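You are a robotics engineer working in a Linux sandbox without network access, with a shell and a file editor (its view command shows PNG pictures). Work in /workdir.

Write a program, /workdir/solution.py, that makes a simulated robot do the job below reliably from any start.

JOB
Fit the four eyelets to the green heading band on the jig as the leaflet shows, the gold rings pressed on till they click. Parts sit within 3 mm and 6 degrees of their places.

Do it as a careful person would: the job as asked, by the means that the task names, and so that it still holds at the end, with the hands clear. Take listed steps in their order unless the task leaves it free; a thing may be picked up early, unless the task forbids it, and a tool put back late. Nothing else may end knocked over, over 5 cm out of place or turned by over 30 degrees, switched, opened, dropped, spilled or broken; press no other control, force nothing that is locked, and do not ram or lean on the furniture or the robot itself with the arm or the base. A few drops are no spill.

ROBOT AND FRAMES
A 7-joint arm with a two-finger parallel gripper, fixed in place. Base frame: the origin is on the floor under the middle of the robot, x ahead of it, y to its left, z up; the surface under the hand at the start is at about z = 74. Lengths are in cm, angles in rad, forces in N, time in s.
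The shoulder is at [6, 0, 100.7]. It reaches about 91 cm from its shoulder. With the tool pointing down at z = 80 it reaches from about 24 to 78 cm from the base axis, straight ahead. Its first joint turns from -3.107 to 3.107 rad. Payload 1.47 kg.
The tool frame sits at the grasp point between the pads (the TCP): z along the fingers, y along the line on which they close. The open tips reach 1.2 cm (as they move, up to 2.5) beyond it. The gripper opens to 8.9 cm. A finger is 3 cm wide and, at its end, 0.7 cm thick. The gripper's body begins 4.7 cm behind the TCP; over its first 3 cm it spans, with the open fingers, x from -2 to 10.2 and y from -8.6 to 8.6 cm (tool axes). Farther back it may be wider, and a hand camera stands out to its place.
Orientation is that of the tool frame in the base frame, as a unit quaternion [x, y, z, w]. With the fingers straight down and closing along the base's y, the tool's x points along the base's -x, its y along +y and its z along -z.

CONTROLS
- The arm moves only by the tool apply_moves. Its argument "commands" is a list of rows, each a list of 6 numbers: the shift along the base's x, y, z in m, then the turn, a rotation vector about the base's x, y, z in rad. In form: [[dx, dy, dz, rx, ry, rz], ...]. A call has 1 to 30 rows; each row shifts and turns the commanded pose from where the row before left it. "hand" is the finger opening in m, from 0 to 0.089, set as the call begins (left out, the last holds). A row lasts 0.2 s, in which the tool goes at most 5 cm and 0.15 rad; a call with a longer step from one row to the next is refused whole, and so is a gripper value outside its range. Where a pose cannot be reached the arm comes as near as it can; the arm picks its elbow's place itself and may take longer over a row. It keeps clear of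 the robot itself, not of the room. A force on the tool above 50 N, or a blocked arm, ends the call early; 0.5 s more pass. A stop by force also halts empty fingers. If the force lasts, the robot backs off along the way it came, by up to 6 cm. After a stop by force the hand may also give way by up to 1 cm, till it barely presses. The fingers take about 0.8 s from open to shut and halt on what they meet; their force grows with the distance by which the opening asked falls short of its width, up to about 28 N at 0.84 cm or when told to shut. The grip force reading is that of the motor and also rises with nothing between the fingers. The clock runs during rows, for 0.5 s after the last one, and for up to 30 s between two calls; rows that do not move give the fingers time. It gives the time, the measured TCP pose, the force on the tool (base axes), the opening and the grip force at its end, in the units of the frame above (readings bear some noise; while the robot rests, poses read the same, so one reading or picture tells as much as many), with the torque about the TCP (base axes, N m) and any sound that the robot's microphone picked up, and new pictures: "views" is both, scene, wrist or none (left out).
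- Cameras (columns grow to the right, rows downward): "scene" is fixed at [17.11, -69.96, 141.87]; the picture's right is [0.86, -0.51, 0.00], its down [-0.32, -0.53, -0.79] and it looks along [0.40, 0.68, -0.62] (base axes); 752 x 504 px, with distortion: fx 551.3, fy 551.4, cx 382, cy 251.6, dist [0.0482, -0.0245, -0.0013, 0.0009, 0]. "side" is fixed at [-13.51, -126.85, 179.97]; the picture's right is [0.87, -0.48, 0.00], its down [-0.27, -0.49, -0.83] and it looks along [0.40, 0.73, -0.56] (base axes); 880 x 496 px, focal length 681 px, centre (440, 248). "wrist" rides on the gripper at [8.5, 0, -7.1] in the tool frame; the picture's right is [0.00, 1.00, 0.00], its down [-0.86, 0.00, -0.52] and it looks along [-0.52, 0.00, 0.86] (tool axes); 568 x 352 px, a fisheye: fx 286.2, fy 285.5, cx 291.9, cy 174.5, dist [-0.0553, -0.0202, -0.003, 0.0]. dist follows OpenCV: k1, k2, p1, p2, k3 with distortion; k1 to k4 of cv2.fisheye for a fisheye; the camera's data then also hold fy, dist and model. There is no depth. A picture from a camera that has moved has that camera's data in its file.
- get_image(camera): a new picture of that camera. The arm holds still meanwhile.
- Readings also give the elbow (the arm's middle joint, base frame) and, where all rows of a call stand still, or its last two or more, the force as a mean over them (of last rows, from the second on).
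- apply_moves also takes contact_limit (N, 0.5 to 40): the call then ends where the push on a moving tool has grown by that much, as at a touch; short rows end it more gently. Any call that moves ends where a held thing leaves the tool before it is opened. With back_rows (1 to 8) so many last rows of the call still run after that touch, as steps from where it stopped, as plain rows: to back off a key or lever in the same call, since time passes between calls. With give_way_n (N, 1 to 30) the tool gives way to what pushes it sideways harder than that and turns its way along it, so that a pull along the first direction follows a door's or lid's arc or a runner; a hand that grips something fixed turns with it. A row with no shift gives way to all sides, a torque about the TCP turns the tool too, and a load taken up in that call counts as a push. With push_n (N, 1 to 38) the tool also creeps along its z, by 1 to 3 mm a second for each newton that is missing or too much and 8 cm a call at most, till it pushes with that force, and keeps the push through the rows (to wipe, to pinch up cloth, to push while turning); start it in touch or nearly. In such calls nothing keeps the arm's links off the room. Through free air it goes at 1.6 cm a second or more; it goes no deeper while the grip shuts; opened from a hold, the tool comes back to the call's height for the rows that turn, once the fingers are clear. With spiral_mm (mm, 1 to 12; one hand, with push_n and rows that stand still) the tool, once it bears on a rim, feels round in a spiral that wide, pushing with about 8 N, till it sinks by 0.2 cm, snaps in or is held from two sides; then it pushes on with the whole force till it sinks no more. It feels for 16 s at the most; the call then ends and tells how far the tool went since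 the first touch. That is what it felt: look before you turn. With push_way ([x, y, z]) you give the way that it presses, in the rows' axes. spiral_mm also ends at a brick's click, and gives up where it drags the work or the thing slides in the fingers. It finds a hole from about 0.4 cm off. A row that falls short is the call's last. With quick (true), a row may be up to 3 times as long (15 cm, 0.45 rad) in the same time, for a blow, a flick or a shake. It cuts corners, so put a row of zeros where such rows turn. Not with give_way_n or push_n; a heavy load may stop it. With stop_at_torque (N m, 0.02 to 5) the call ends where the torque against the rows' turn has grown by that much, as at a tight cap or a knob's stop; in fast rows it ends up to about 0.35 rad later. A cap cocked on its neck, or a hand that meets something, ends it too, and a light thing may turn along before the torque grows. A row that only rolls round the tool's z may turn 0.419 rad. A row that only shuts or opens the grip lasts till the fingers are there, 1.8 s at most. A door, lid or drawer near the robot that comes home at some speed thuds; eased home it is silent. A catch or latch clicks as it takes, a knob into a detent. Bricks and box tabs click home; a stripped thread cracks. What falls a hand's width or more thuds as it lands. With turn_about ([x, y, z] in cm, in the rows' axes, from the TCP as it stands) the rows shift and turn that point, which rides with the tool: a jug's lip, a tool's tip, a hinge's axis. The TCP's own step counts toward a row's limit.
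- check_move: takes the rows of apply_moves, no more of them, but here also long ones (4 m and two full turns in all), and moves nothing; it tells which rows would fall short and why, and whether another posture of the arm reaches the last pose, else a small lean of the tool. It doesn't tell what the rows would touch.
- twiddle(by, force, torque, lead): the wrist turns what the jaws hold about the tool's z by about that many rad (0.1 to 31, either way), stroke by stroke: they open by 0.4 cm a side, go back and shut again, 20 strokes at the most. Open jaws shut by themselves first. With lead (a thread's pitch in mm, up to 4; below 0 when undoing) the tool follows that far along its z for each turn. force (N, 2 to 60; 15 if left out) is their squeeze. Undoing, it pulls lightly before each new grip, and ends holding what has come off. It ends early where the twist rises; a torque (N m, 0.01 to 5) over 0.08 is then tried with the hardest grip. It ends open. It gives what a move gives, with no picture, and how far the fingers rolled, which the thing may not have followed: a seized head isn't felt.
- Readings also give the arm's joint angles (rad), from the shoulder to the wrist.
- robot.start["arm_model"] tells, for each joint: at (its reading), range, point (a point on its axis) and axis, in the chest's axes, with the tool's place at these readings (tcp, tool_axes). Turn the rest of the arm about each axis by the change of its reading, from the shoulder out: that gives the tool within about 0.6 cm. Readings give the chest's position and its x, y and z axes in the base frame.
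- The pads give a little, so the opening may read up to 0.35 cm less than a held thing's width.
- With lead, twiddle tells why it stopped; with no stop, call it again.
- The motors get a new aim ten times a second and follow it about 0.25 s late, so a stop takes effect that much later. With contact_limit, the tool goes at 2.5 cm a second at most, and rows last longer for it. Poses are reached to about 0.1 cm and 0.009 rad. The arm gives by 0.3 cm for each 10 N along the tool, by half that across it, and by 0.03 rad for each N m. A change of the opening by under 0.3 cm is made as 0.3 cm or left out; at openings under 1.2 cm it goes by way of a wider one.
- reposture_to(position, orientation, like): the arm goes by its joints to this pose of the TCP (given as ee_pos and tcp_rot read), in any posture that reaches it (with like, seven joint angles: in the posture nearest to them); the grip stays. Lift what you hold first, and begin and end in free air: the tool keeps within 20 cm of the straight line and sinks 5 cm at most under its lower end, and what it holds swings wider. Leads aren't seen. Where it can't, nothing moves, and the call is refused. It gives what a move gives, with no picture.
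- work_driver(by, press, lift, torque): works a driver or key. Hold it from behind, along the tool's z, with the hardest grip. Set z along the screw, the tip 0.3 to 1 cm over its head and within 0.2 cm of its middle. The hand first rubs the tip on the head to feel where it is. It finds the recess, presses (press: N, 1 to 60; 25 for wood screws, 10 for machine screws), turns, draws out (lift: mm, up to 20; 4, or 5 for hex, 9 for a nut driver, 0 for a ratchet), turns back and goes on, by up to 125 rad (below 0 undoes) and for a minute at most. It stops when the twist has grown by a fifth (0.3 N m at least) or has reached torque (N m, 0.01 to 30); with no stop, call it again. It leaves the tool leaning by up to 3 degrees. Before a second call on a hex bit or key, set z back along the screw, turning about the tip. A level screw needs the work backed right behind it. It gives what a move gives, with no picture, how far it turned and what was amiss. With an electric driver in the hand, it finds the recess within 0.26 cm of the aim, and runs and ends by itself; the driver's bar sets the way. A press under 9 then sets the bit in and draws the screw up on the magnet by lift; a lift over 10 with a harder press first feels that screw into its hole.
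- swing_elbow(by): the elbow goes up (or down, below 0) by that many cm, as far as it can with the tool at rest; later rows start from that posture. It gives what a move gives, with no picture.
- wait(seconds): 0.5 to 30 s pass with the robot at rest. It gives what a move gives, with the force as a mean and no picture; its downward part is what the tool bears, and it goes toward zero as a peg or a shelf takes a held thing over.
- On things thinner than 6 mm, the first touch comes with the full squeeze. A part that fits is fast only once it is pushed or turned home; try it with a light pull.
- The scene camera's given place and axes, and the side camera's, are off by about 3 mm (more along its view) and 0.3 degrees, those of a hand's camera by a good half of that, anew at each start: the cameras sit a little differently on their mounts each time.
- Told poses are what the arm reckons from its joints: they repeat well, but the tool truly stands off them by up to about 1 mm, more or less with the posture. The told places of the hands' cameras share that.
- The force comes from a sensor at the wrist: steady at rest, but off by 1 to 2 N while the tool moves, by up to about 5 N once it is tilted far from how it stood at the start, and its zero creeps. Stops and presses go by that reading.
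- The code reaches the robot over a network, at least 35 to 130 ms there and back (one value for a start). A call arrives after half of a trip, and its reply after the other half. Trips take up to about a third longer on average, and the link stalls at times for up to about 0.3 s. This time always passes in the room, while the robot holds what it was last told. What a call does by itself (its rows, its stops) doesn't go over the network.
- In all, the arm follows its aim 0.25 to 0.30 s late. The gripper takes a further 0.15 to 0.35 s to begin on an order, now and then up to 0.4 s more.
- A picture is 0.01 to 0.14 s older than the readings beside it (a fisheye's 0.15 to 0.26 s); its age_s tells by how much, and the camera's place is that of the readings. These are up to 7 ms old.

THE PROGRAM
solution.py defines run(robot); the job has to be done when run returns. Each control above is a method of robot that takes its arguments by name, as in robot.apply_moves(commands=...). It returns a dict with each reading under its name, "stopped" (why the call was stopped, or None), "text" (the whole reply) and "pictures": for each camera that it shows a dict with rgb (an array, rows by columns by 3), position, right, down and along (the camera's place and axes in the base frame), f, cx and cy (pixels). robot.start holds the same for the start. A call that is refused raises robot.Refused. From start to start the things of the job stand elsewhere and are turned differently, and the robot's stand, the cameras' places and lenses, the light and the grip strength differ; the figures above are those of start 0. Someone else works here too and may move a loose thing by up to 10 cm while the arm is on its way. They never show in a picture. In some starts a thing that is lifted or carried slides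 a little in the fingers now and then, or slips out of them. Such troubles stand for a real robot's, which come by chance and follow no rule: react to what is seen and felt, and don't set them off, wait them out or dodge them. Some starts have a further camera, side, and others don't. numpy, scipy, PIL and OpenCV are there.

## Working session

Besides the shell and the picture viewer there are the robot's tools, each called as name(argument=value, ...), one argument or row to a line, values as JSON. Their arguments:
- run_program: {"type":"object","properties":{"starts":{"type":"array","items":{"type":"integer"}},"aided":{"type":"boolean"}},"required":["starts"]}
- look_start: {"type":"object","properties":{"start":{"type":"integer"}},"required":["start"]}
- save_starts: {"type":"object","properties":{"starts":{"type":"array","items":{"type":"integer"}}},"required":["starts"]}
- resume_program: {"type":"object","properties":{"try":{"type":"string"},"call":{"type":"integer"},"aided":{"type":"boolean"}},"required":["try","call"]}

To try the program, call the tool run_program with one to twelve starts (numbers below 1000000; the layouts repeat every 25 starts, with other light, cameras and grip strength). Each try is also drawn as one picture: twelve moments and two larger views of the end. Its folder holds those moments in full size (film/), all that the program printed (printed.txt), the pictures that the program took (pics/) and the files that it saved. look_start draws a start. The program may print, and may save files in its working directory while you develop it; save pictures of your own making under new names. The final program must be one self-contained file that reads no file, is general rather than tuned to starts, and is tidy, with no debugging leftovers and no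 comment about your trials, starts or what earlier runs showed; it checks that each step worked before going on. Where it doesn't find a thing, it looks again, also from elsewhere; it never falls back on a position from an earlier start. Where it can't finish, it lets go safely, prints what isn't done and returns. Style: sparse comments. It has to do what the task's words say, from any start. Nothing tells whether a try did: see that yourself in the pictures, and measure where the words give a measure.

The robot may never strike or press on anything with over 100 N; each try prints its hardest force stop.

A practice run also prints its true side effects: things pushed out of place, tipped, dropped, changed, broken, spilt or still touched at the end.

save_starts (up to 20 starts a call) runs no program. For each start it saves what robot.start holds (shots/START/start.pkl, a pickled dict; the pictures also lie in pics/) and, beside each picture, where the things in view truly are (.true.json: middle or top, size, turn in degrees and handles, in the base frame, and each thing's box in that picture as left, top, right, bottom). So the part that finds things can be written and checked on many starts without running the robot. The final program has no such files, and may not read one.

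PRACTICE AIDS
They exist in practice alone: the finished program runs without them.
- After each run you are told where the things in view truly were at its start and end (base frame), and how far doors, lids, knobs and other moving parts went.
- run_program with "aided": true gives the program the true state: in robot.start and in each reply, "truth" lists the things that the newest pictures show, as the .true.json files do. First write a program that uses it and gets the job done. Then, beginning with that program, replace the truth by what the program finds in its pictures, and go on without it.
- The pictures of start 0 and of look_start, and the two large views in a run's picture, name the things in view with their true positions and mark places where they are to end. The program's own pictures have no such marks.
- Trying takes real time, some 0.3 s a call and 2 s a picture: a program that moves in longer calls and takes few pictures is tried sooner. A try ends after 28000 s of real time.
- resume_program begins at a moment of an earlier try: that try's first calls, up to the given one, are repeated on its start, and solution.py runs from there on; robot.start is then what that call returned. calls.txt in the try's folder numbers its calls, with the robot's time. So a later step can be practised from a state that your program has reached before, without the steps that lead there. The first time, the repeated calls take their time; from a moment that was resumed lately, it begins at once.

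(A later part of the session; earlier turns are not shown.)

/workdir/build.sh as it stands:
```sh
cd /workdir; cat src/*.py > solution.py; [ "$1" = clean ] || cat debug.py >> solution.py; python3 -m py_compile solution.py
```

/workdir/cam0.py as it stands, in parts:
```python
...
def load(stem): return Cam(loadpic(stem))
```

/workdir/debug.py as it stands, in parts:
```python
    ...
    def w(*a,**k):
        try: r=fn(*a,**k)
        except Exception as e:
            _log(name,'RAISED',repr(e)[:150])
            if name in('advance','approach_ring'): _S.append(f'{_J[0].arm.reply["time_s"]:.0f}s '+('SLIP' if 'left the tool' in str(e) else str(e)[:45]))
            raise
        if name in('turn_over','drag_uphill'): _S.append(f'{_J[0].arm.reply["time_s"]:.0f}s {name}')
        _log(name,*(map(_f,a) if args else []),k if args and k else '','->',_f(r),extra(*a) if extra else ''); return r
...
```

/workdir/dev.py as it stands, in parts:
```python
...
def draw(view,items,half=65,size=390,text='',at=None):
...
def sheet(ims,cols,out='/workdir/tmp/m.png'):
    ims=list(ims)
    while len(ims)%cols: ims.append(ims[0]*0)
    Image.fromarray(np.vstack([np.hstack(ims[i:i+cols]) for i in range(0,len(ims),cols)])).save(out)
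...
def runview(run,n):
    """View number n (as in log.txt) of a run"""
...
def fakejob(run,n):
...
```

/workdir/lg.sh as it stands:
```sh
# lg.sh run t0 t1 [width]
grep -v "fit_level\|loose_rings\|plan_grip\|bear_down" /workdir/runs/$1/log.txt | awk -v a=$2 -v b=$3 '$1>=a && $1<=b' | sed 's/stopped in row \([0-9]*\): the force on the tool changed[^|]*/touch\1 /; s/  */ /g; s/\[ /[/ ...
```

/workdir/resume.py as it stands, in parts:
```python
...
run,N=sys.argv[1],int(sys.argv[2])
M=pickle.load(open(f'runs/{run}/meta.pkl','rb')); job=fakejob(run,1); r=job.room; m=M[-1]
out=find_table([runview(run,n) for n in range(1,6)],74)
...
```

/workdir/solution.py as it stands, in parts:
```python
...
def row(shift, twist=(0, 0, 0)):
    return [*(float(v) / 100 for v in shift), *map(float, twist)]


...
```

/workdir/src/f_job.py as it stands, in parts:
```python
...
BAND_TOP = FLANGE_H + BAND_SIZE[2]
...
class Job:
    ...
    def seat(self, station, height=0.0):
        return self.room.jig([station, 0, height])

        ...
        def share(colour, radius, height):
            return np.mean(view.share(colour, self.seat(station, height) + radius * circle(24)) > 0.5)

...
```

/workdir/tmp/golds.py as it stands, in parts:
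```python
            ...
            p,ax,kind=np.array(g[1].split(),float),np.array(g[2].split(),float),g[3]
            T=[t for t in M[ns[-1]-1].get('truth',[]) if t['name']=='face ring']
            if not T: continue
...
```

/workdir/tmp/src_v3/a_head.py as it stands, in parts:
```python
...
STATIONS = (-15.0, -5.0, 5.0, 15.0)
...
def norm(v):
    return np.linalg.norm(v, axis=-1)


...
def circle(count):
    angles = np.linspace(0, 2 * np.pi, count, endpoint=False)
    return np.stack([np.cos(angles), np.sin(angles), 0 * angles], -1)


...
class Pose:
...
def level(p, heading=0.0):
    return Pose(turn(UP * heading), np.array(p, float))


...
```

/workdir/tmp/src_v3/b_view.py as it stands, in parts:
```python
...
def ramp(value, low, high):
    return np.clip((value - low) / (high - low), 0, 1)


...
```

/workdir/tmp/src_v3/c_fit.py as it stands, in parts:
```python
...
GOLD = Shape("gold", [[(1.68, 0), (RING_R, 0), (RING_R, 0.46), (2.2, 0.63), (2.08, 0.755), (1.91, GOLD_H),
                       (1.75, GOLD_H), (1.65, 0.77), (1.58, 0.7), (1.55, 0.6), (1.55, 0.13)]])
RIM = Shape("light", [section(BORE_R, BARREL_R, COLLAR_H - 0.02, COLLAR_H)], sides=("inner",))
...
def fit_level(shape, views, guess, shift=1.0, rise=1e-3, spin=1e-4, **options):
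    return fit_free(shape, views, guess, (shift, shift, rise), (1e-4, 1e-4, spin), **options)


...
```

```bash
cd /workdir && for r in 026_start27 026_start81 024_start53; do grep -B7 -A1 "passed its limit" runs/$r/log.txt | grep -v fit_level | sed 's/P\[.*|/|/; s/stopped in row \(.\): the force on the tool passed its limit at \(..\)[^|]*/LIMIT row\1 \2/; s/  */ /g' | cut -c1-120; echo; done; python3 - <<'E'
import glob,re,numpy as np
W=[];D=[]
for f in sorted(glob.glob('/workdir/runs/026*/log.txt')):
    seq=[]
    out=[]
    for l in open(f):
        if ' bear_down ' in l:
            g=re.search(r'F\[(.*), (.*), (.*)\] w(\S+)',l); seq.append((float(g[3]),float(g[4])))
        if 'press_home' in l:
            out.append(' '.join(f'{a:.0f}' for a,_ in seq)+f' w{seq[-1][1]}'); seq=[]
    print(f.split('/')[3][9:],' | '.join(out))
E
```

```text
 279.2 bear_down | [55.21, 14.97, 79.68] F[-1.3, -0.8, 17.3] w2.53 g1.0 
 280.2 bear_down | [55.24, 14.96, 79.68] F[-1.9, -1.1, 20.4] w2.53 g1.2 
 281.2 bear_down | [55.23, 14.95, 79.67] F[-1.2, -0.9, 23.1] w2.56 g1.6 
 282.2 bear_down | [55.22, 14.95, 79.67] F[-0.4, -0.7, 25.5] w2.56 g1.8 
 283.2 bear_down | [55.22, 14.94, 79.66] F[-0.6, -0.5, 28.2] w2.6 g2.6 
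 284.8 STOP/HEARD None | [55.19, 14.94, 79.42] F[-2.3, -0.6, 30.0] w3.51 g8.0 snap
 284.8 bear_down | [55.19, 14.94, 79.42] F[-2.3, -0.6, 30.0] w3.51 g8.0 snap
 285.6 STOP/HEARD LIMIT row2 50| [55.23, 14.99, 79.62] F[-0.5, -0.3, 2.4] w2.6 g0.3 
 287.0 press_home 15.00 0 -> True 

 292.4 feel | [55.18, 14.93, 79.73] F[0.0, 0.3, 0.7] w2.52 g0.0 
 293.4 bear_down | [55.16, 14.93, 79.73] F[-0.6, 0.2, 4.1] w2.52 g0.1 
 294.5 bear_down | [55.18, 14.94, 79.72] F[-0.4, -0.3, 6.9] w2.52 g0.1 
 295.5 bear_down | [55.19, 14.95, 79.72] F[-0.9, -0.5, 11.2] w2.52 g0.1 
 296.6 bear_down | [55.2, 14.95, 79.71] F[-1.3, -0.2, 14.1] w2.56 g0.8 
 297.6 bear_down | [55.2, 14.98, 79.69] F[-2.4, -1.0, 18.2] w2.56 g1.2 
 298.7 bear_down | [55.19, 14.95, 79.69] F[-1.3, 0.0, 20.0] w2.6 g0.9 
 300.1 STOP/HEARD LIMIT row2 61| [55.23, 14.99, 79.55] F[0.2, 0.2, 0.1] w3.12 g1.3 snap
 300.1 bear_down | [55.23, 14.99, 79.55] F[0.2, 0.2, 0.1] w3.12 g1.3 snap
 301.5 press_home 15.00 0 -> True 

 777.0 bear_down | [55.17, 4.93, 79.68] F[0.2, 0.6, 3.8] w2.52 g0.4 
 778.0 bear_down | [55.17, 4.92, 79.67] F[-0.5, 0.0, 7.0] w2.52 g0.3 
 779.1 bear_down | [55.2, 4.92, 79.66] F[-2.6, -0.8, 13.0] w2.52 g0.6 
 780.2 bear_down | [55.2, 4.94, 79.66] F[-1.2, -0.6, 14.9] w2.52 g0.6 
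 781.3 bear_down | [55.22, 4.91, 79.65] F[-1.0, -0.6, 18.1] w2.57 g1.5 
 782.3 bear_down | [55.22, 4.91, 79.65] F[-2.7, -0.9, 21.8] w2.57 g1.2 
 783.4 bear_down | [55.21, 4.96, 79.64] F[-1.9, 0.0, 24.1] w2.59 g2.8 
 785.1 STOP/HEARD LIMIT row2 54| [55.11, 5.0, 79.54] F[-0.1, -0.3, 0.4] w3.19 g0.7 snap
 785.1 bear_down | [55.11, 5.0, 79.54] F[-0.1, -0.3, 0.4] w3.19 g0.7 snap
 786.6 press_home 15.00 0 -> True 

26 3 6 9 14 17 19 w2.6 | 3 6 9 14 17 w2.48 | 2 6 8 13 16 18 18 w2.8 | 2 6 10 14 16 19 21 w2.0
27 4 7 10 14 17 20 23 26 28 30 w3.51 | 4 7 12 15 18 21 22 w2.56 | 4 7 10 15 17 15 w3.48 | 4 8 11 15 18 20 24 27 30 w2.07
32 4 7 9 14 17 20 19 w3.63 | 4 7 10 14 18 20 w2.61 | 3 6 10 15 17 w2.57 | 3 6 9 14 17 19 w2.54
60 3 7 10 14 17 20 23 26 29 28 w3.6 | 4 7 10 13 17 w2.52 | 4 7 10 15 18 21 24 27 w2.56 | 3 7 11 15 18 19 23 24 w2.6
61 4 7 10 13 17 18 w2.55 | 4 7 10 15 18 20 w2.04 | 3 7 10 14 17 w2.52 | 4 7 10 14 19 18 w2.67
62 3 6 9 13 16 18 20 23 26 23 w3.81 | 1 6 9 14 16 19 22 25 28 w2.9 | 3 6 9 13 16 18 20 w2.55 | 3 7 9 13 16 18 19 w2.52
63 3 6 11 14 17 15 w3.26 | 4 7 9 14 18 20 23 27 28 w2.55 | 4 7 10 15 17 21 w2.85 | 4 7 10 14 17 21 20 w2.55
75 3 6 9 13 16 20 22 26 28 w2.56 | 3 7 9 15 17 21 24 25 w2.6 | 3 7 10 14 17 20 24 21 w3.68 | 3 7 10 14 17 19 w2.52
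78 4 7 10 15 19 21 24 29 31 34 38 40 44 w2.32 | 4 7 10 14 17 5 w2.48 | 3 6 9 12 16 19 22 23 12 w2.45 | 3 7 9 14 16 19 21 24 w2.56 | 4 7 10 15 18 21 24 27 28 w2.56 | 4 7 10 14 18 20 w2.52 | 3 7 11 14 17 20 23 26 27 w3.53
79 3 7 10 14 17 20 23 24 w1.76 | 3 7 11 15 17 20 24 26 24 w3.84 | 5 7 10 15 18 20 w2.56 | 4 7 10 15 18 20 24 25 29 w3.23
80 3 6 8 13 16 18 w2.52 | 3 7 10 15 17 w2.52 | 4 6 10 14 17 20 w2.05 | 3 6 9 13 16 20 22 23 w2.56
81 4 7 11 14 18 20 0 w3.12 | 4 7 10 16 18 21 24 27 29 w2.56 | 3 7 10 15 18 20 w2.56 | 4 7 10 15 18 21 23 25 w2.28
```

```bash
cd /workdir && for r in runs/026*; do echo $(basename $r | cut -c10-) $(grep "put_onto\| press .*7 " $r/log.txt | sed 's/.*give_way.*/g/; s/.*spiral.*/S/; s/.*RAISED.*/X|/; s/.* h=\([-0-9.]*\).*/\1|/'); done
```

```text
26 X| 0.05| -0.01| 0.07| g -0.12| 0.13| 0.18| 0.13| 0.29| g 0.26| 0.26|
27 g 0.08| g 0.17| -0.07| g -0.00| 0.08| 0.15| 0.23| 0.21| 0.18|
32 g 0.15| g -0.14| -0.02| g -0.13| 0.18| 0.19| 0.18| 0.22| 0.20|
60 0.11| g -0.06| -0.01| 0.18| 0.12| 0.20| 0.29| 0.16| 0.20|
61 X| g g -0.23| g g -0.23| -0.07| 0.07| 0.24| 0.20| g S g S X| 0.32| 0.28|
62 g 0.14| -0.02| -0.01| -0.10| 0.12| 0.21| 0.21| 0.20| 0.28|
63 -0.06| X| -0.01| g -0.05| -0.03| 0.16| 0.17| 0.25| 0.29| 0.26|
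75 g g -0.13| X| g -0.09| g -0.04| g 0.13| -0.05| 0.25| 0.18| 0.18| 0.24|
78 g -0.17| g -0.24| -0.03| g 0.02| 0.15| 0.22| 0.09| 0.30| 0.20| 0.22|
79 g -0.07| 0.01| 0.10| g g -0.11| 0.15| 0.21| 0.27| 0.23| 0.24|
80 g 0.02| -0.01| g -0.04| -0.02| 0.07| 0.19| 0.18| 0.22| 0.27|
81 g -0.14| g 0.09| g -0.15| g 0.03| 0.09| 0.18| 0.24| 0.18| 0.19|
```

```bash
cd /workdir && awk '$1>=285 && $1<=440' runs/026_start78/log.txt | grep -v "loose_rings\|plan_grip\|advance\|approach_ring\|let_go\|set_opening" | grep -v "fit_level [RF]" | sed 's/bear_down.*|/bd/; s/stopped in row \([0-9]*\): the force on the tool changed[^|]*/touch\1 /; s/  */ /g; s/\[ /[/g; s/ \]/]/g; s/; the commanded pose is now the measured one//' | cut -c1-150 | awk '/ bd /{n++; if(n%2) next} {print}' | head -70; grep survey runs/026_start78/log.txt | cut -c1-100
```

```text
 288.5 feel P[54.95 5.11 78.99] ax[0. 0. -1.] h0.10 3 0.10 -> touch4 | [54.99, 5.09, 80.1] F[-0.3, -0.9, 1.7] w2.52 g0.3 
 290.6 bd [54.97, 5.14, 80.05] F[-0.2, -0.7, 7.3] w2.52 g0.0 
 292.6 bd [54.97, 5.1, 80.03] F[-1.4, -0.4, 15.1] w2.56 g1.3 
 296.0 bd [54.99, 5.08, 80.1] F[-1.6, -0.9, 21.3] w2.32 g6.3 
 298.1 bd [54.98, 5.08, 80.1] F[-3.7, -0.3, 29.2] w2.32 g6.6 
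 300.1 bd [55.0, 5.08, 80.09] F[-1.5, -0.4, 34.0] w2.32 g6.5 
 302.2 bd [54.98, 5.08, 80.09] F[-1.6, -0.4, 40.5] w2.32 g5.9 
 305.3 STOP/HEARD stopped in row 8: the held thing left the tool | [54.74, 5.06, 81.48] F[0.1, -0.9, 0.1] w2.48 g0.0 
 306.3 press_home 15.00 0 -> False 
 312.6 feel P[54.95 5.11 78.99] ax[0. 0. -1.] h1.30 3 0.10 -> touch4 | [55.0, 5.14, 80.06] F[0.0, -0.8, 1.1] w2.48 g0.6 
 313.6 bd [54.95, 5.14, 80.05] F[-0.2, -0.1, 3.5] w2.48 g0.3 
 315.7 bd [54.96, 5.13, 80.02] F[-1.2, -0.7, 10.1] w2.52 g1.3 
 318.0 bd [54.96, 5.13, 80.01] F[-2.5, 0.7, 16.8] w2.59 g3.0 
 319.3 STOP/HEARD stopped in row 2: the held thing left the tool | [54.9, 5.16, 80.04] F[-0.5, -1.3, 4.7] w2.48 g0.8 
 320.7 press_home 15.00 1.20 -> False 
 324.1 bare_place -> P[40.01 -0.01 73.87] ax[0. 0. 1.] h1.57 
 326.6 measure_ring gold ring [V66wr] [54.95 5.11 75.37] -> F(P[55.7 5.11 76.48] ax[0.25 -0.16 0.96] h-0.04 GOLD v[0.15 -0.35 0.66 -0.3 0.27 0.] q0.89
 329.1 measure_ring gold ring [V66wr, V67wr] [55.83 5.03 76.95] -> F(P[55.73 5.11 76.55] ax[0.22 -0.05 0.97] h0.00 GOLD v[-0.05 -0.01 0.73 -0.09 -0.2 
 329.1 GRIP gold ring GOLD [55.82 5.09 76.94] t13 true ([56.1, 5.0, 77.1], 15) hold P[0. -0. 2.15] ax[0. 0. -1.] h0.00
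 334.8 feel P[56.21 5. 78.65] ax[-0.22 0.05 -0.97] h0.11 3.00 0.20 -> touch11 | [56.21, 4.96, 78.96] F[-0.5, -0.7, 1.3] w5.8 g0.3 
 337.8 check_hold {'resting': True} -> [V68wr, 0.15] P[0.11 0.03 2.68] ax[0.06 0. -1.] h-0.01 w4.48 last F(P[55.73 5.06 76.55] ax[0.28 -0.05 0.96] h0.
 344.8 check_hold -> [V69wr, 0.13] P[0.22 -0.03 2.68] ax[0.07 0. -1.] h-0.01 w4.48 last F(P[39.87 0.17 77.13] ax[0. 0. 1.] h1.58 GOLD v[0.1 -0.06 0. -
 348.8 feel P[40.04 -0.39 76.04] ax[0. 0.07 -1.] h1.57 {'step': 0.25} -> touch6 | [40.12, -0.38, 76.66] F[-0.2, -0.8, 0.9] w4.48 g28.3 
 354.8 GRIP gold ring GOLD [40.01 -0.01 74.27] t0 true ([40.0, 0.1, 77.7], 3) hold P[1.22 0. 2.55] ax[-0.58 0. -0.81] h0.00
 362.2 feel P[40.01 0.48 76.65] ax[-0. -0.58 -0.81] h1.57 3.00 0.20 -> None | [39.96, 0.53, 76.63] F[-0.1, -1.7, -0.4] w5.76 g0.0 
 363.8 STOP/HEARD stopped in row 2: the held thing left the tool | [40.09, 0.67, 76.97] F[-1.7, -1.2, 4.4] w0.0 g18.2 
 366.1 turn_over RAISED Mishap('the grip on a gold ring failed')
 374.3 untwist -> None | [50.04, 1.19, 92.03] F[-0.3, -0.9, 0.1] w5.8 g0.0 
 375.9 fit_level GOLD [V70wr] [0. 0. 0.] 0.00
 375.9 fit_level GOLD [V70wr] [0. 0. 0.] 0.00
 378.3 fit_level GOLD [V71wr] [0. 0. 0.] 0.00
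 378.3 fit_level GOLD [V71wr] [0. 0. 0.] 0.00
 378.3 inspect -> {'band': [-15.0, -5.0, 5.0, 15.0]} 
 380.9 fit_level GOLD [V73wr] [-0.07 0.01 -0.13] 0.97
 380.9 measure_ring gold ring [V73wr] [41.4 -3.6 75.07] -> F(P[40.22 -2.47 73.9] ax[-0. 0. 1.] h0.00 GOLD v[-0.07 0.01 -0.13 -0. -0. 0.] q0.97 a0.71) 
 383.5 fit_level GOLD [V73wr, V74wr] [-0.03 0.01 -0.05] 0.78
 383.5 measure_ring gold ring [V73wr, V74wr] [40.22 -2.47 74.4] -> F(P[40.17 -2.46 73.79] ax[-0. -0. 1.] h0.00 GOLD v[-0.03 0.01 -0.05 0. -0. 0.] q0.7
 383.5 GRIP gold ring GOLD [40.17 -2.46 74.19] t0 true ([40.5, -2.5, 74.4], 0) hold P[-0. -0. 2.15] ax[0. 0. -1.] h0.00
 391.5 feel P[40.17 -2.46 75.94] ax[0. 0. -1.] h-0.07 3.00 0.20 -> touch11 | [40.23, -2.52, 76.05] F[-0.1, -0.8, 0.7] w5.8 g0.1 
 394.5 check_hold {'resting': True} -> [V75wr, 0.11] P[0.01 0.08 2.54] ax[0.01 0. -1.] h0.01 w4.39 last F(P[40.21 -2.58 73.79] ax[0.01 -0. 1.] h-0.07 
 400.6 check_hold -> [V76wr, 0.06] P[-0.04 0.08 2.54] ax[0.02 0. -1.] h0.01 w4.39 last F(P[53.3 -24.01 79.42] ax[0. -0. 1.] h-0.47 GOLD v[-0.04 0.01 -
 406.8 feel P[55.08 -24.78 78.36] ax[0.02 -0.01 -1.] h-0.46 -> touch10 | [55.07, -24.79, 78.75] F[-0.8, -0.6, 1.1] w4.39 g27.8 
 408.2 put_onto P[55. -24.89 76.12] ax[0. 0. 1.] h-0.47 0.61 0.34 RIM -> None h=0.09 J[-0.417, 0.494, -0.052, 1.934, 0.033, 0.693, -0.026]
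 411.0 fit_level GOLD [V77wr] [-0.01 -0.02 0.] 0.60
 411.0 fit_level GOLD [V77wr] [0. 0. 0.] 0.00
 413.4 fit_level GOLD [V78wr] [0. 0. 0.] 0.00
 413.4 fit_level GOLD [V78wr] [0. 0. 0.] 0.00
 413.4 inspect -> {'gold': [-15.0], 'band': [-5.0, 5.0, 15.0]} 
 419.7 feel P[55. -24.89 78.99] ax[0. 0. -1.] h-0.47 3 0.10 -> touch7 | [55.07, -24.93, 79.63] F[-0.3, -1.2, 0.7] w2.48 g0.1 
 420.8 bd [55.02, -24.9, 79.63] F[-0.3, -1.4, 3.4] w2.48 g0.1 
 422.8 bd [55.0, -24.9, 79.58] F[-0.6, -0.5, 9.2] w2.48 g1.2 
 424.9 bd [55.03, -24.86, 79.56] F[-1.1, 1.0, 16.4] w2.52 g1.3 
 428.6 bd [55.1, -24.72, 79.57] F[-1.0, 2.1, 21.8] w2.03 g0.1 
 432.4 STOP/HEARD stopped in row 2: the held thing left the tool | [55.3, -24.61, 79.59] F[-2.6, -0.4, 11.6] w2.45 g0.1 
 432.4 bd [55.3, -24.61, 79.59] F[-2.6, -0.4, 11.6] w2.45 g0.1 
 433.8 press_home -15.00 0 -> False 
  57.4 survey   -> None jig P[54.98 -9.89 75.37] ax[0. 0. 1.] h1.57 leaf P[78.6 -5.6 74. ] ax[0. 0. 
```

```bash
cd /workdir && awk '$1>=255 && $1<=288.6' runs/026_start78/log.txt | grep -v "loose_rings\|plan_grip\|advance\|approach_ring\|let_go" | sed 's/stopped in row \([0-9]*\): the force on the tool changed[^|]*/touch\1 /; s/  */ /g; s/\[ /[/g; s/ \]/]/g' | cut -c1-210 | tail -16; cat > tmp/t.py <<'E'
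from dev import *
ims=[]
for run,ns,p in (('026_start78',(61,62,63,64,66),[55.2,5,76.5]),):
    M=pickle.load(open(f'runs/{run}/meta.pkl','rb'))
    for n in ns:
        v=runview(run,n); print(run,n,v.reply['time_s'],[(t['centre'],t.get('tilt')) for t in M[n-1]['truth'] if t['name']=='face ring' and norm(np.subtract(t['centre'],p))<7])
        ims.append(draw(v,[],at=np.array(p),half=70,size=300,text=f'{n} {v.reply["time_s"]}'))
sheet(ims,5)
E
python3 tmp/t.py
```

```text
 267.3 check_hold -> [V61wr, 0.06] P[-0.09 0.06 2.32] ax[-0.08 -0. -1.] h0.00 w4.48 last F(P[53.75 5.08 79.49] ax[0. 0. 1.] h0.10 GOLD v[-0.03 -0.05 -0. -0. 0.] q0.95 a0.66)
 267.3 fit_level RIM [V61wr] [-0.03 -0.09 -0.] 0.89
 274.3 feel P[55.2 5.11 78.13] ax[-0.08 -0.01 -1.] h0.10 -> touch10 | [55.26, 5.09, 78.6] F[-0.3, -0.9, 1.1] w4.48 g27.8 
 275.8 set_opening 5.80 -> None | [55.28, 5.12, 78.65] F[0.7, 0.4, 1.7] w5.76 g0.1 
 275.8 put_onto P[54.95 5.11 76.12] ax[0. 0. 1.] h0.10 0.61 0.34 RIM -> None h=0.22 J[0.016, 0.408, 0.093, 2.049, -0.052, 0.773, 0.04]
 278.4 fit_level GOLD [V62wr] [0. 0. 0.] 0.00
 278.4 fit_level RIM [V62wr] [-0.01 -0.09 -0.] 0.73
 278.4 fit_level GOLD [V62wr] [0.21 0.1 0.] 0.60
 280.9 fit_level GOLD [V63wr] [0. 0. 0.] 0.00
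 280.9 fit_level RIM [V63wr] [0.02 0.01 -0.] 0.51
 282.7 fit_level GOLD [V64wr] [0. 0. 0.] 0.00
 282.7 fit_level RIM [V64wr] [0.02 0.02 -0.] 0.50
 282.7 fit_level GOLD [V63wr] [0. 0. 0.] 0.00
 282.7 fit_level RIM [V63wr] [0.03 0.06 -0.] 0.72
 282.7 inspect -> {'band': [-5.0, 5.0], 'gold': [15.0], 'band muddle': [-15.0]} 
 288.5 feel P[54.95 5.11 78.99] ax[0. 0. -1.] h0.10 3 0.10 -> touch4 | [54.99, 5.09, 80.1] F[-0.3, -0.9, 1.7] w2.52 g0.3 
026_start78 61 267.3 [([54.0, 5.0, 80.1], 1)]
026_start78 62 278.4 [([55.9, 4.9, 77.2], 18)]
026_start78 63 280.9 [([55.9, 4.9, 77.2], 18)]
026_start78 64 282.7 [([55.9, 4.9, 77.2], 18)]
026_start78 66 326.6 [([56.1, 5.0, 77.1], 15)]
```

View /workdir/tmp/m.png

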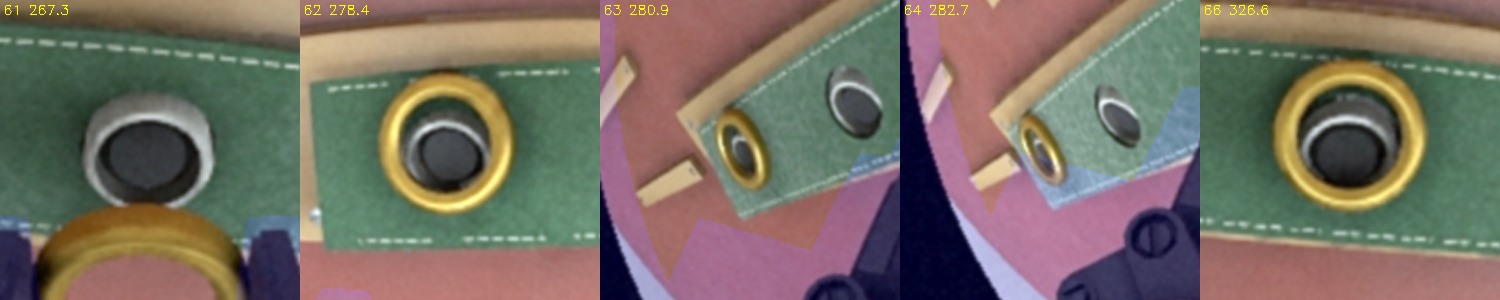

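```bash
cd /workdir && cat > tmp/insp.py <<'E'
from dev import *
out=[]
for d in sorted(glob.glob('runs/01[789]_*')+glob.glob('runs/02[246-9]_*')+glob.glob('runs/03*')):
    run=os.path.basename(d)
    if not os.path.exists(d+'/meta.pkl') or not any(' survey ' in l and 'jig' in l for l in open(d+'/log.txt')): continue
    M=pickle.load(open(d+'/meta.pkl','rb')); job=fakejob(run,1); seen=set()
    for l in open(d+'/log.txt'):
        g=re.search(r'fit_level (RIM|GOLD) \[V(\d+)wr\]',l)
        if not g or int(g[2]) in seen: continue
        n=int(g[2]); seen.add(n); m=M[n-1]
        if m['reply']['grip_width']<8.5 or not m.get('truth'): continue
        for s in STATIONS:
            if norm((job.seat(s)-m['reply']['ee_pos'])[:2])>5.6 or abs(job.seat(s)[0]-m['reply']['ee_pos'][0])>0.5: continue
            def at(name,p,z): return any(t['name']==name and norm((t['centre']-p)[:2])<0.45 and abs(t['centre'][2]-z)<0.16 and t.get('tilt',0)<5 for t in m['truth'])
            near=[t for t in m['truth'] if 'ring' in t['name'] and norm((t['centre']-job.seat(s))[:2])<4.3]
            c,g_=at('collar ring',job.seat(s),76.2),at('face ring',job.seat(s),76.75)
            out.append(dict(run=run,n=n,s=s,collar=c,gold=g_,others=len(near)-c-g_,jig=(job.room.jig.R,job.room.jig.p)))
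pickle.dump(out,open('tmp/insp.pkl','wb')); print(len(out),sum(o['gold'] for o in out),sum(o['others']>0 for o in out))
H=[]
for f in sorted(glob.glob('runs/01[789]_*/log.txt')+glob.glob('runs/0[23]*/log.txt')):
    for l in open(f):
        g=re.search(r'feel +P\[([^]]*)\].* 3 0.10 .*\| \[([^]]*)\]',l)
        if g: h=float(g[2].split(',')[2])-float(g[1].split()[2])
        if 'press_home' in l and '->' in l: H.append((h,'True' in l,f[5:16]))
print(np.percentile([h for h,ok,_ in H if ok],[0,1,10,50,90,99,100]),len(H)); print([(round(h,2),r) for h,ok,r in H if not ok])
E
python3 tmp/insp.py
```

```text
1391 468 30
[0.56  0.565 0.59  0.61  0.62  0.635 0.64 ] 157
[(0.44, '024_start59'), (0.43, '024_start59'), (1.11, '026_start78'), (1.07, '026_start78'), (0.64, '026_start78')]
```

```bash
cd /workdir && cat > tmp/t.py <<'E'
from dev import *
from multiprocessing import Pool
O=pickle.load(open('tmp/insp.pkl','rb'))
def work(o):
    v=runview(o['run'],o['n']); jig=Pose(*o['jig']); s=o['s']; r=[]
    m=v.rgb.min(axis=2)
    green=np.mean(v.share("green", jig([s,0,BAND_TOP]) + 2.5 * circle(24)) > 0.5)
    for mp in (v.maps['light'],ramp(np.log(m+0.05),np.log(0.1),np.log(1.6)),ramp(np.sqrt(m),0.3,1.2)):
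        v.maps['light']=mp
        f=fit_level(RIM,[v],level(jig([s,0,0])),reaches=(6,3,0,0)); r+=[f.quality,f.accuracy,norm(f.values[:2])]
    f=fit_level(RIM,[v],level(jig([s,0,0])),reaches=(0,0,0)); r+=[f.quality,f.accuracy,norm(f.values[:2])]
    return [green]+r
if __name__=='__main__':
    R=np.array(Pool(2).map(work,O,20)); np.save('tmp/rim.npy',R)
    pos=np.array([o['collar'] and not o['gold'] and not o['others'] for o in O]); gold=np.array([o['gold'] for o in O])
    print(pos.sum()); print(np.percentile(R[pos&((R[:,0]>.85)|(R[:,0]<.05)),1:],[0,0.5,2,10,50,99,100],axis=0).round(2))
    print(gold.sum()); print(np.percentile(R[gold,1:],[0,0.5,2,10,50,99,100],axis=0).round(2))
    for o,r in zip(O,R):
        if o['others'] or not o['collar'] or 0.05<r[0]<0.85 and not o['gold']: print(o['run'][:3],o['run'][9:],o['n'],o['s'],int(o['collar']),int(o['gold']),o['others'],' '.join(f'{x*100:.0f}' for x in r))
E
python3 tmp/t.py
```

```text
803
[[0.5  0.46 0.   0.45 0.46 0.   0.5  0.46 0.   0.5  0.46 0.  ]
 [0.76 0.52 0.01 0.57 0.51 0.01 0.76 0.52 0.01 0.76 0.52 0.01]
 [0.97 0.56 0.01 0.67 0.55 0.01 0.83 0.55 0.01 0.83 0.56 0.01]
 [1.   0.68 0.02 0.76 0.67 0.02 0.91 0.68 0.02 0.91 0.68 0.02]
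 [1.   0.85 0.05 0.88 0.85 0.05 0.98 0.85 0.05 0.98 0.85 0.05]
 [1.   0.97 0.11 0.98 0.97 0.11 1.   0.97 0.11 1.   0.97 0.11]
 [1.   0.98 0.13 0.99 0.98 0.13 1.   0.98 0.13 1.   0.98 0.13]]
468
[[0.9  0.47 0.   0.6  0.47 0.   0.76 0.47 0.   0.76 0.47 0.  ]
 [0.94 0.48 0.01 0.61 0.49 0.01 0.79 0.48 0.01 0.79 0.47 0.01]
 [0.96 0.5  0.01 0.67 0.51 0.01 0.82 0.5  0.01 0.82 0.5  0.01]
 [0.99 0.62 0.02 0.74 0.62 0.02 0.89 0.62 0.02 0.89 0.62 0.02]
 [1.   0.76 0.06 0.86 0.76 0.06 0.96 0.76 0.06 0.96 0.76 0.06]
 [1.   0.93 0.12 0.98 0.93 0.12 1.   0.93 0.12 1.   0.93 0.12]
 [1.   0.94 0.12 0.99 0.94 0.12 1.   0.94 0.12 1.   0.94 0.12]]
022 38 22 -5.0 0 0 0 0 83 46 55 83 46 55 84 46 55 10 27 15
022 38 45 5.0 0 0 0 0 83 39 55 80 39 55 85 39 55 11 28 18
022 38 53 5.0 0 0 0 0 85 43 54 83 43 54 86 43 54 20 9 16
022 38 70 5.0 1 0 0 50 46 52 7 47 52 7 47 52 7 47 52 7
022 38 70 15.0 1 0 0 50 42 46 5 45 46 5 44 46 5 44 46 5
022 38 71 5.0 1 0 0 58 42 45 11 45 45 11 44 45 11 44 45 11
022 38 72 15.0 1 0 0 50 38 41 6 42 41 6 40 41 6 40 41 6
022 38 73 -15.0 1 0 0 50 40 42 1 43 42 1 42 42 1 42 42 2
022 38 73 -5.0 1 0 0 50 44 45 3 47 45 3 47 46 2 47 45 3
022 38 74 -15.0 1 0 0 58 39 43 3 38 44 3 39 43 3 39 43 3
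022 38 75 -5.0 1 0 0 58 38 41 2 37 42 2 38 42 2 38 41 2
022 38 103 -5.0 1 0 1 83 80 68 3 73 68 3 78 68 3 78 68 3
022 38 104 -5.0 1 0 1 79 81 77 2 75 77 2 81 77 2 81 77 2
022 39 33 5.0 0 0 0 0 76 39 49 73 38 50 78 37 50 15 7 1
022 39 33 15.0 0 0 1 0 6 20 17 27 20 57 9 20 23 8 21 12
022 39 34 15.0 0 0 1 0 5 15 24 11 18 17 13 20 17 8 19 9
022 39 48 -5.0 0 0 1 0 33 27 37 44 43 47 43 39 45 27 16 7
022 39 56 5.0 0 0 0 0 79 39 54 71 39 54 80 39 54 16 8 8
022 39 57 -5.0 0 0 0 0 77 45 54 71 45 54 82 45 54 16 9 11
022 39 64 -5.0 0 0 0 0 83 42 54 77 42 54 85 42 54 11 15 13
022 51 50 -5.0 0 0 0 0 74 40 55 80 36 58 82 38 58 11 18 16
022 51 88 -5.0 0 0 0 0 71 44 53 77 41 55 79 42 54 12 19 16
022 51 122 -5.0 0 0 0 0 83 39 57 81 38 58 84 38 58 10 17 15
022 51 156 -5.0 0 0 0 0 77 37 58 78 36 58 81 36 58 11 18 15
022 51 193 -5.0 0 0 0 0 76 40 57 81 37 59 82 39 58 11 18 14
022 51 227 -5.0 0 0 0 0 74 39 56 78 38 57 80 39 56 11 19 17
022 52 27 -15.0 0 0 1 0 23 35 32 51 44 55 52 44 55 8 24 16
022 52 27 -5.0 0 0 0 0 81 41 60 84 41 61 83 41 60 9 17 13
022 52 28 -15.0 0 0 1 0 10 14 38 15 28 25 15 12 25 10 17 8
022 52 34 5.0 0 0 1 0 52 40 62 44 41 62 48 41 62 14 19 15
022 52 34 15.0 0 0 0 0 87 48 41 84 48 41 88 48 41 40 21 23
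022 52 35 5.0 0 0 1 0 19 15 14 42 39 53 33 29 46 8 21 15
022 52 42 -5.0 0 0 0 0 81 40 56 82 40 56 82 40 55 16 8 17
022 52 57 5.0 0 0 0 0 81 37 54 80 37 54 82 37 54 10 22 17
022 52 88 -15.0 1 0 1 88 78 73 3 77 73 3 78 73 3 78 73 3
022 54 52 -5.0 0 0 0 0 87 43 52 88 43 52 88 43 52 15 8 6
022 54 64 -5.0 0 0 0 0 84 41 52 87 41 52 86 41 51 14 10 8
022 54 87 15.0 0 0 0 0 86 53 48 83 53 48 88 53 48 14 9 1
022 54 114 15.0 0 0 0 0 81 53 44 81 53 44 87 53 44 39 25 26
022 54 140 15.0 0 0 0 0 89 53 45 84 53 45 90 53 45 20 12 17
022 54 166 15.0 0 0 0 0 87 53 47 85 53 47 89 53 47 22 18 20
022 54 192 15.0 0 0 0 0 85 54 47 85 54 46 89 54 47 18 9 13
022 54 218 15.0 0 0 0 0 86 54 46 83 54 46 88 54 46 21 13 18
022 55 34 -15.0 0 0 0 0 89 53 45 83 53 45 87 53 45 29 18 21
022 55 34 -5.0 0 0 1 0 78 45 48 81 45 48 84 45 48 53 32 33
022 55 35 -5.0 0 0 1 0 65 39 46 70 39 46 71 39 46 16 11 13
022 55 41 5.0 0 0 0 0 86 41 56 76 41 56 85 41 56 11 24 16
022 55 48 -5.0 0 0 0 0 85 44 51 84 44 51 87 44 51 19 9 15
022 55 49 5.0 0 0 0 0 82 43 55 75 43 55 83 43 55 12 27 18
022 55 55 5.0 0 0 0 0 82 43 54 74 44 53 83 44 53 12 25 17
022 55 85 -15.0 1 0 1 83 78 69 8 71 69 8 77 69 8 77 69 8
022 55 86 -15.0 1 0 1 88 77 69 10 68 69 10 75 69 10 75 69 10
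022 57 22 -5.0 0 0 0 0 82 41 56 84 40 57 85 41 56 12 23 16
022 57 29 -5.0 0 0 0 0 84 42 57 84 42 58 87 42 57 9 20 16
022 57 39 -5.0 0 0 0 0 84 42 57 85 42 57 86 42 57 11 21 14
022 57 66 5.0 0 0 0 0 83 41 56 81 40 56 84 40 57 11 26 17
022 58 43 -5.0 0 0 0 0 87 46 47 85 45 47 88 46 47 16 7 8
022 58 49 -5.0 0 0 0 0 86 44 51 83 44 51 86 44 51 21 13 18
022 58 63 5.0 0 0 0 0 78 37 54 75 37 54 80 36 54 16 8 8
024 50 34 5.0 0 0 0 0 82 39 52 71 38 52 80 39 52 16 8 3
024 50 42 5.0 0 0 0 0 83 42 52 75 42 52 82 42 52 16 9 1
024 50 49 5.0 0 0 0 0 78 41 56 71 41 55 79 41 56 16 7 4
024 50 57 -5.0 0 0 0 0 84 44 52 78 43 52 86 43 52 21 17 21
024 50 58 5.0 0 0 0 0 84 41 51 75 41 51 84 41 51 16 8 7
024 50 65 5.0 0 0 0 0 79 38 54 71 38 54 80 38 54 12 27 18
024 51 28 15.0 0 0 0 0 66 42 49 77 42 49 79 42 49 15 8 4
024 51 34 15.0 0 0 0 0 76 46 49 77 45 49 82 46 49 22 18 22
024 51 40 -5.0 0 0 0 0 77 37 61 80 37 60 83 37 61 11 19 13
024 51 41 15.0 0 0 0 0 72 42 50 76 42 50 81 42 50 18 10 18
024 51 48 15.0 0 0 0 0 70 49 50 80 49 50 84 49 50 23 17 21
024 51 55 15.0 0 0 0 0 76 49 47 77 49 47 83 49 47 25 22 24
024 51 85 15.0 1 0 1 88 69 64 6 70 64 6 73 64 6 73 64 6
024 51 86 15.0 1 0 1 88 66 63 4 61 63 4 68 63 4 68 63 4
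024 51 92 5.0 1 0 1 88 100 86 6 90 86 6 99 86 6 99 86 6
024 53 29 -5.0 0 0 0 0 82 39 59 75 38 60 84 38 60 9 18 16
024 53 60 5.0 0 0 0 0 84 46 49 71 46 49 81 46 49 14 6 3
024 54 52 -5.0 0 0 0 0 85 39 52 87 38 52 87 39 52 23 15 22
024 54 67 15.0 0 0 0 0 83 54 48 85 53 48 90 53 48 27 20 23
024 54 106 -5.0 1 0 1 75 74 71 0 73 71 0 76 71 0 76 71 0
024 54 107 -5.0 1 0 1 83 72 65 3 71 65 3 74 65 3 74 65 3
024 56 43 -5.0 0 0 0 0 80 44 55 78 44 55 84 45 55 13 7 7
024 59 22 -5.0 0 0 0 0 82 43 54 76 43 54 84 43 54 12 7 5
024 59 28 5.0 0 0 0 0 80 41 54 71 41 54 80 40 54 12 22 18
024 59 28 15.0 0 0 1 0 51 42 38 65 38 40 65 39 40 24 22 16
024 59 29 15.0 0 0 1 0 32 37 39 53 35 47 56 34 46 13 9 4
024 59 30 -5.0 0 0 0 0 78 44 51 76 44 51 83 44 51 14 6 4
024 59 36 -5.0 0 0 0 0 78 44 52 77 43 52 84 44 52 11 17 14
024 59 43 -5.0 0 0 0 0 76 43 60 72 42 60 80 43 60 9 20 12
024 59 49 5.0 0 0 0 0 72 41 56 69 41 56 75 41 56 10 22 15
024 59 50 -5.0 0 0 0 0 81 44 52 78 43 52 85 44 52 24 20 24
024 59 57 5.0 0 0 0 0 76 42 52 71 42 52 78 42 52 15 7 2
024 59 115 -15.0 1 0 1 92 72 59 3 55 59 4 67 59 4 67 59 3
024 59 116 -15.0 1 0 1 88 76 72 1 67 72 1 75 72 1 75 72 1
024 59 140 -15.0 1 0 1 54 99 65 6 74 65 6 91 65 6 91 65 6
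026 26 60 -5.0 0 0 0 0 80 39 57 82 39 58 83 39 58 12 22 14
026 26 75 15.0 0 0 0 0 79 46 52 76 46 52 83 46 52 16 10 16
026 26 120 -5.0 1 0 1 83 76 64 10 67 64 10 74 64 10 74 65 10
026 26 121 -5.0 1 0 1 88 75 64 5 62 64 5 71 64 5 71 64 5
026 27 23 -5.0 0 0 0 0 81 43 55 75 43 55 82 43 55 10 22 17
026 27 38 15.0 0 0 0 0 75 52 42 72 53 42 80 53 42 22 18 17
026 32 22 -5.0 0 0 0 0 85 44 53 80 44 53 85 44 53 10 22 18
026 32 36 15.0 0 0 0 0 75 54 41 69 54 41 79 54 41 27 19 21
026 60 23 -5.0 0 0 0 0 85 45 51 82 45 51 86 45 51 22 17 23
026 60 43 15.0 0 0 0 0 85 52 44 76 52 44 86 52 45 22 17 20
026 61 23 -5.0 0 0 0 0 86 44 58 79 44 59 85 44 59 10 20 13
026 61 38 15.0 0 0 0 0 80 54 48 73 54 48 83 54 48 22 20 20
026 61 83 -5.0 1 0 1 42 68 71 2 81 71 2 82 71 2 82 71 2
026 61 84 -5.0 1 0 1 46 56 53 6 58 53 7 61 53 7 61 53 6
026 62 22 -5.0 0 0 0 0 86 49 56 85 49 56 87 49 56 11 21 15
026 62 36 15.0 0 0 0 0 84 55 44 77 55 44 85 55 44 20 17 19
026 63 22 -5.0 0 0 0 0 83 41 54 81 40 54 85 40 54 16 8 17
026 63 30 -5.0 0 0 0 0 84 42 52 82 42 52 84 42 52 10 20 19
026 63 46 15.0 0 0 0 0 85 53 44 80 53 44 86 53 44 29 24 24
026 75 23 -5.0 0 0 0 0 83 48 56 73 48 56 85 48 56 14 8 3
026 75 30 -5.0 0 0 0 0 79 45 57 71 45 57 82 45 57 14 8 8
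026 75 45 15.0 0 0 0 0 70 53 47 66 53 47 77 53 47 14 14 19
026 78 22 -5.0 0 0 0 0 78 43 54 83 38 57 83 40 56 16 7 11
026 78 38 15.0 0 0 0 0 85 45 48 83 45 48 86 45 48 34 24 25
026 78 62 15.0 1 0 1 38 66 58 11 66 58 11 67 58 11 67 58 11
026 78 77 -15.0 1 0 1 67 100 93 10 92 93 10 97 93 10 97 93 10
026 79 22 -5.0 0 0 0 0 80 42 50 85 41 51 84 41 51 11 18 18
026 79 38 15.0 0 0 0 0 85 53 43 84 53 43 88 53 43 36 20 25
026 80 22 5.0 0 0 0 0 84 41 57 72 41 57 83 41 57 11 27 16
026 80 29 -5.0 0 0 0 0 85 43 54 76 42 54 86 42 54 11 17 13
026 80 30 5.0 0 0 0 0 84 39 50 73 40 50 83 39 50 16 7 4
026 80 37 5.0 0 0 0 0 83 40 52 73 41 52 84 41 52 16 7 7
026 81 22 -5.0 0 0 0 0 85 43 52 79 43 52 86 43 52 18 10 18
026 81 37 15.0 0 0 0 0 86 52 42 77 52 42 86 52 42 23 12 20
```

```bash
cd /workdir && cat > tmp/t.py <<'E'
from dev import *
O=pickle.load(open('tmp/insp.pkl','rb')); R=np.load('tmp/rim.npy'); ims=[]
for o,r in zip(O,R):
    if (o['collar'] and not o['gold'] and not o['others'] and (r[0]>.85 or r[0]<.05) and r[1]<0.9) or (o['run']=='026_start78' and o['n']==77 and o['others']):
        v=runview(o['run'],o['n']); p=Pose(*o['jig'])([o['s'],0,0])
        ims.append(draw(v,[(RIM,level(p))],half=50,size=200,text=f"{o['run'][:3]}_{o['run'][9:]} {o['n']} {o['s']} q{r[1]:.2f}"))
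print(len(ims)); sheet(ims[:12],6)
E
python3 tmp/t.py
```

```text
11
```

View /workdir/tmp/m.png

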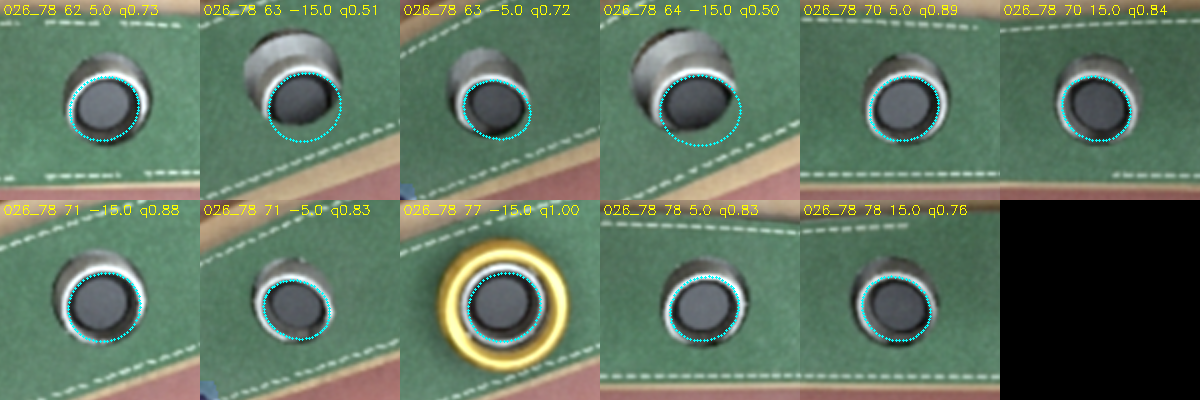

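```bash
cd /workdir && cat > tmp/t.py <<'E'
from dev import *
run='026_start78'
M=pickle.load(open(f'runs/{run}/meta.pkl','rb')); last=None
for m in M:
    b=[(t['centre'],t.get('tilt')) for t in m['truth'] if t['name']=='heading band']
    if b and b!=last: print(m['n'],m['reply']['time_s'],b); last=b
for d in sorted(glob.glob('runs/01[789]_*')+glob.glob('runs/02[246]_*')):
    M=pickle.load(open(d+'/meta.pkl','rb')); S=[]
    for m in M:
        for t in m.get('truth',[]):
            if t['name']=='heading band' and m['reply']['grip_width']>8.5 and t['centre'][2]>76.15 and (t['centre'],t.get('tilt')) not in S: S.append((t['centre'],t.get('tilt')))
    if S: print(d,S)
E
python3 tmp/t.py; sh lg.sh 026_start78 225 266 180 | grep -v "advance\|approach_ring"; sed -n '/ 27[0-9]\.[0-9] s/p' runs/026_start78/calls.txt
```

```text
1 0.0 [([68.2, -10.0, 75.8], 0)]
53 226.0 [([68.1, -10.0, 75.8], 0)]
54 231.3 [([55.1, -10.0, 79.4], 0)]
55 243.9 [([55.1, -10.0, 76.1], 0)]
62 278.4 [([55.7, -10.0, 76.8], 18)]
65 324.1 [([55.5, -10.0, 76.6], 15)]
77 411.0 [([55.4, -9.9, 76.7], 11)]
79 455.2 [([55.2, -9.9, 76.1], 0)]
99 572.1 [([55.2, -10.1, 76.1], 0)]
runs/022_start38 [([57.2, 0.0, 76.6], 22)]
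runs/026_start78 [([55.7, -10.0, 76.8], 18), ([55.5, -10.0, 76.6], 15), ([55.4, -9.9, 76.7], 11)]
 226.0 set_opening 5.55 -> None | [67.96, -9.85, 77.02] F[0.3, -0.8, 0.4] w5.99 g10.2 
 226.0 check_hold {'resting': True} -> [V53wr, 0.09] P[-0.01 0.09 1.61] ax[-0. -0. -1.] h-3.14 w5.99 last F(P[67.87 -9.85 75.41] ax[0. 0. 1.] h1.57 HOLES v[0.03 0.09 0. -0. 0.] q0.
 231.3 check_hold -> [V54wr, 0.04] P[-0. 0.13 1.61] ax[-0. -0. -1.] h-3.14 w5.99 last F(P[54.89 -9.89 79.11] ax[0. 0. 1.] h1.57 HOLES v[0. 0.04 0. 0. 0.] q0.88 a0.68)
 237.4 feel P[55.1 -9.9 77.07] ax[0. 0. -1.] h-1.57 -> touch11 | [55.06, -9.9, 77.53] F[0.4, -1.0, 0.4] w5.99 g10.3 
 238.8 set_opening 7.30 -> None | [55.04, -9.89, 77.52] F[0.2, -0.9, 0.1] w7.33 g0.1 
 238.8 put_onto P[54.98 -9.89 75.76] ax[0. 0. 1.] h1.57 0.97 0.35 -> None h=0.15 J[-0.063, 0.401, -0.138, 2.129, 0.105, 0.611, 1.292]
 238.8 move_band {'onto_collars': True} -> None 
 246.4 inspect -> {'band': [-15.0, -5.0, 5.0, 15.0]} 
 249.0 measure_ring gold ring [V58wr] [54.6 -41.2 75.07] -> F(P[54.76 -41.62 74.72] ax[-0. -0. 1.] h-0.00 GOLD v[0.01 -0.02 0.03 0. -0. -0.] q0.95 a0.82) 
 251.9 measure_ring gold ring [V58wr, V59wr] [54.76 -41.62 75.22] -> F(P[54.73 -41.62 74.64] ax[0. -0. 1.] h0.00 GOLD v[0.02 -0.03 0.06 0. 0. 0.] q0.90 a0.67) 
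 251.9 GRIP gold ring GOLD [54.73 -41.62 75.04] t0 true ([54.9, -41.9, 75.3], 0) hold P[-0.01 -0. 2.3] ax[-0.1 -0. -1.] h-0.00
 257.9 feel P[54.85 -41.82 76.93] ax[-0.05 0.09 -1.] h-1.06 3.00 0.20 -> None | [54.85, -41.86, 76.93] F[0.0, -0.5, 0.4] w5.8 g0.0 
 259.9 set_opening 0 -> None | [54.86, -41.86, 76.95] F[0.1, -0.6, 0.5] w4.48 g28.1 
 259.9 check_hold {'resting': True} -> [V60wr, 0.13] P[-0.06 0.11 2.32] ax[-0.09 -0. -1.] h0.00 w4.48 last F(P[54.62 -41.65 74.65] ax[0.01 -0.01 1.] h-1.06 GOLD v[-0.03 0.11 -0. -0
173 270.8 s apply_moves
174 271.8 s apply_moves
175 274.3 s apply_moves
176 275.8 s apply_moves
177 276.8 s apply_moves
178 278.4 s apply_moves
179 278.6 s get_image
```

```bash
cd /workdir && sh build.sh clean && cat >> solution.py <<'E'

def run(robot):
    def show(tag,r):
        print(tag,r['ee_pos'],r['wrist_force'],r['grip_width'],[(t['centre'],t.get('tilt')) for t in r.get('truth',[]) if t['name']=='heading band' or abs(t['centre'][1]-5)<2])
    show('s',robot.apply_moves(commands=[row((0,0,0))],views='both'))
    for k in range(3): show(k,robot.apply_moves(commands=[row((0,0,0.6))],views='both'))
E
```

```text
(no output)
```

resume_program(
  try="026_start78",
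  call=176,
  aided=true,
)

```text
start 78: the program ran to its end; ended at 279 s after 4 calls; force stops 0; side effects: none; picture: runs/027_start78/film.png
truly, at the start (base frame, cm): collar ring middle [37.4, 8.1, 74.7], turned 81.0 degrees; collar ring middle [72.9, 32.1, 74.7], turned 45.0 degrees; collar ring middle [65.5, 21.7, 75.5], turned -141.0 degrees; collar ring middle [54.5, 29.8, 75.6], turned -141.0 degrees; heading band middle [68.2, -10.0, 75.8], turned -90.0 degrees; face ring middle [54.9, -41.9, 75.3], turned -84.0 degrees; face ring middle [55.2, -49.5, 75.3], turned -90.0 degrees; face ring middle [64.3, -40.6, 75.3], turned -90.0 degrees; face ring middle [63.8, -47.9, 75.3], turned -91.0 degrees
truly, at the end (base frame, cm): collar ring middle [55.2, -15.0, 76.2], turned 50.0 degrees; collar ring middle [55.2, -5.1, 76.2], turned 3.0 degrees; collar ring middle [55.1, 5.0, 76.2], turned -152.0 degrees; collar ring middle [55.2, -25.0, 76.2], turned 161.0 degrees; heading band middle [55.7, -10.0, 76.8], turned -88.0 degrees; face ring middle [55.8, 4.9, 77.1], turned -25.0 degrees; face ring middle [55.2, -49.5, 75.3], turned -90.0 degrees; face ring middle [64.3, -40.6, 75.3], turned -90.0 degrees; face ring middle [63.8, -47.9, 75.3], turned -91.0 degrees; eyelet leaflet middle [88.3, -3.6, 87.3], turned -78.0 degrees
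s [55.28, 5.1, 78.67] [0.8, 0.3, 1.9] 5.76 [([55.1, 5.0, 76.2], 0), ([55.8, -10.0, 77.3], 6), ([55.7, 4.9, 77.1], 10)]
0 [55.15, 5.11, 79.16] [-0.3, -0.8, 0.2] 5.76 [([55.1, 5.0, 76.2], 0), ([55.7, -10.0, 76.8], 15), ([55.8, 4.9, 77.1], 15)]
1 [55.18, 5.14, 79.81] [0.0, -0.6, 0.2] 5.76 [([55.1, 5.0, 76.2], 0), ([55.7, -10.0, 76.8], 15), ([55.8, 4.9, 77.1], 15)]
2 [55.28, 5.1, 80.39] [0.1, -0.7, 0.0] 5.76 [([55.1, 5.0, 76.2], 0), ([55.7, -10.0, 76.8], 15), ([55.8, 4.9, 77.1], 15)]
```

```bash
cd /workdir && sh build.sh clean && cat >> solution.py <<'E'

def run(robot):
    def show(tag,r):
        print(tag,r['ee_pos'],r['wrist_force'],r['grip_width'],[(t['centre'],t.get('tilt')) for t in r.get('truth',[]) if t['name']=='heading band' or abs(t['centre'][1]-5)<2])
    show('s',robot.apply_moves(commands=[row((0,0,0))],views='both'))
    for w in (4.2,4.6,5.0,5.8): show(w,robot.apply_moves(commands=[row((0,0,0))]*2,hand=w/100,views='both'))
E
```

```text
(no output)
```

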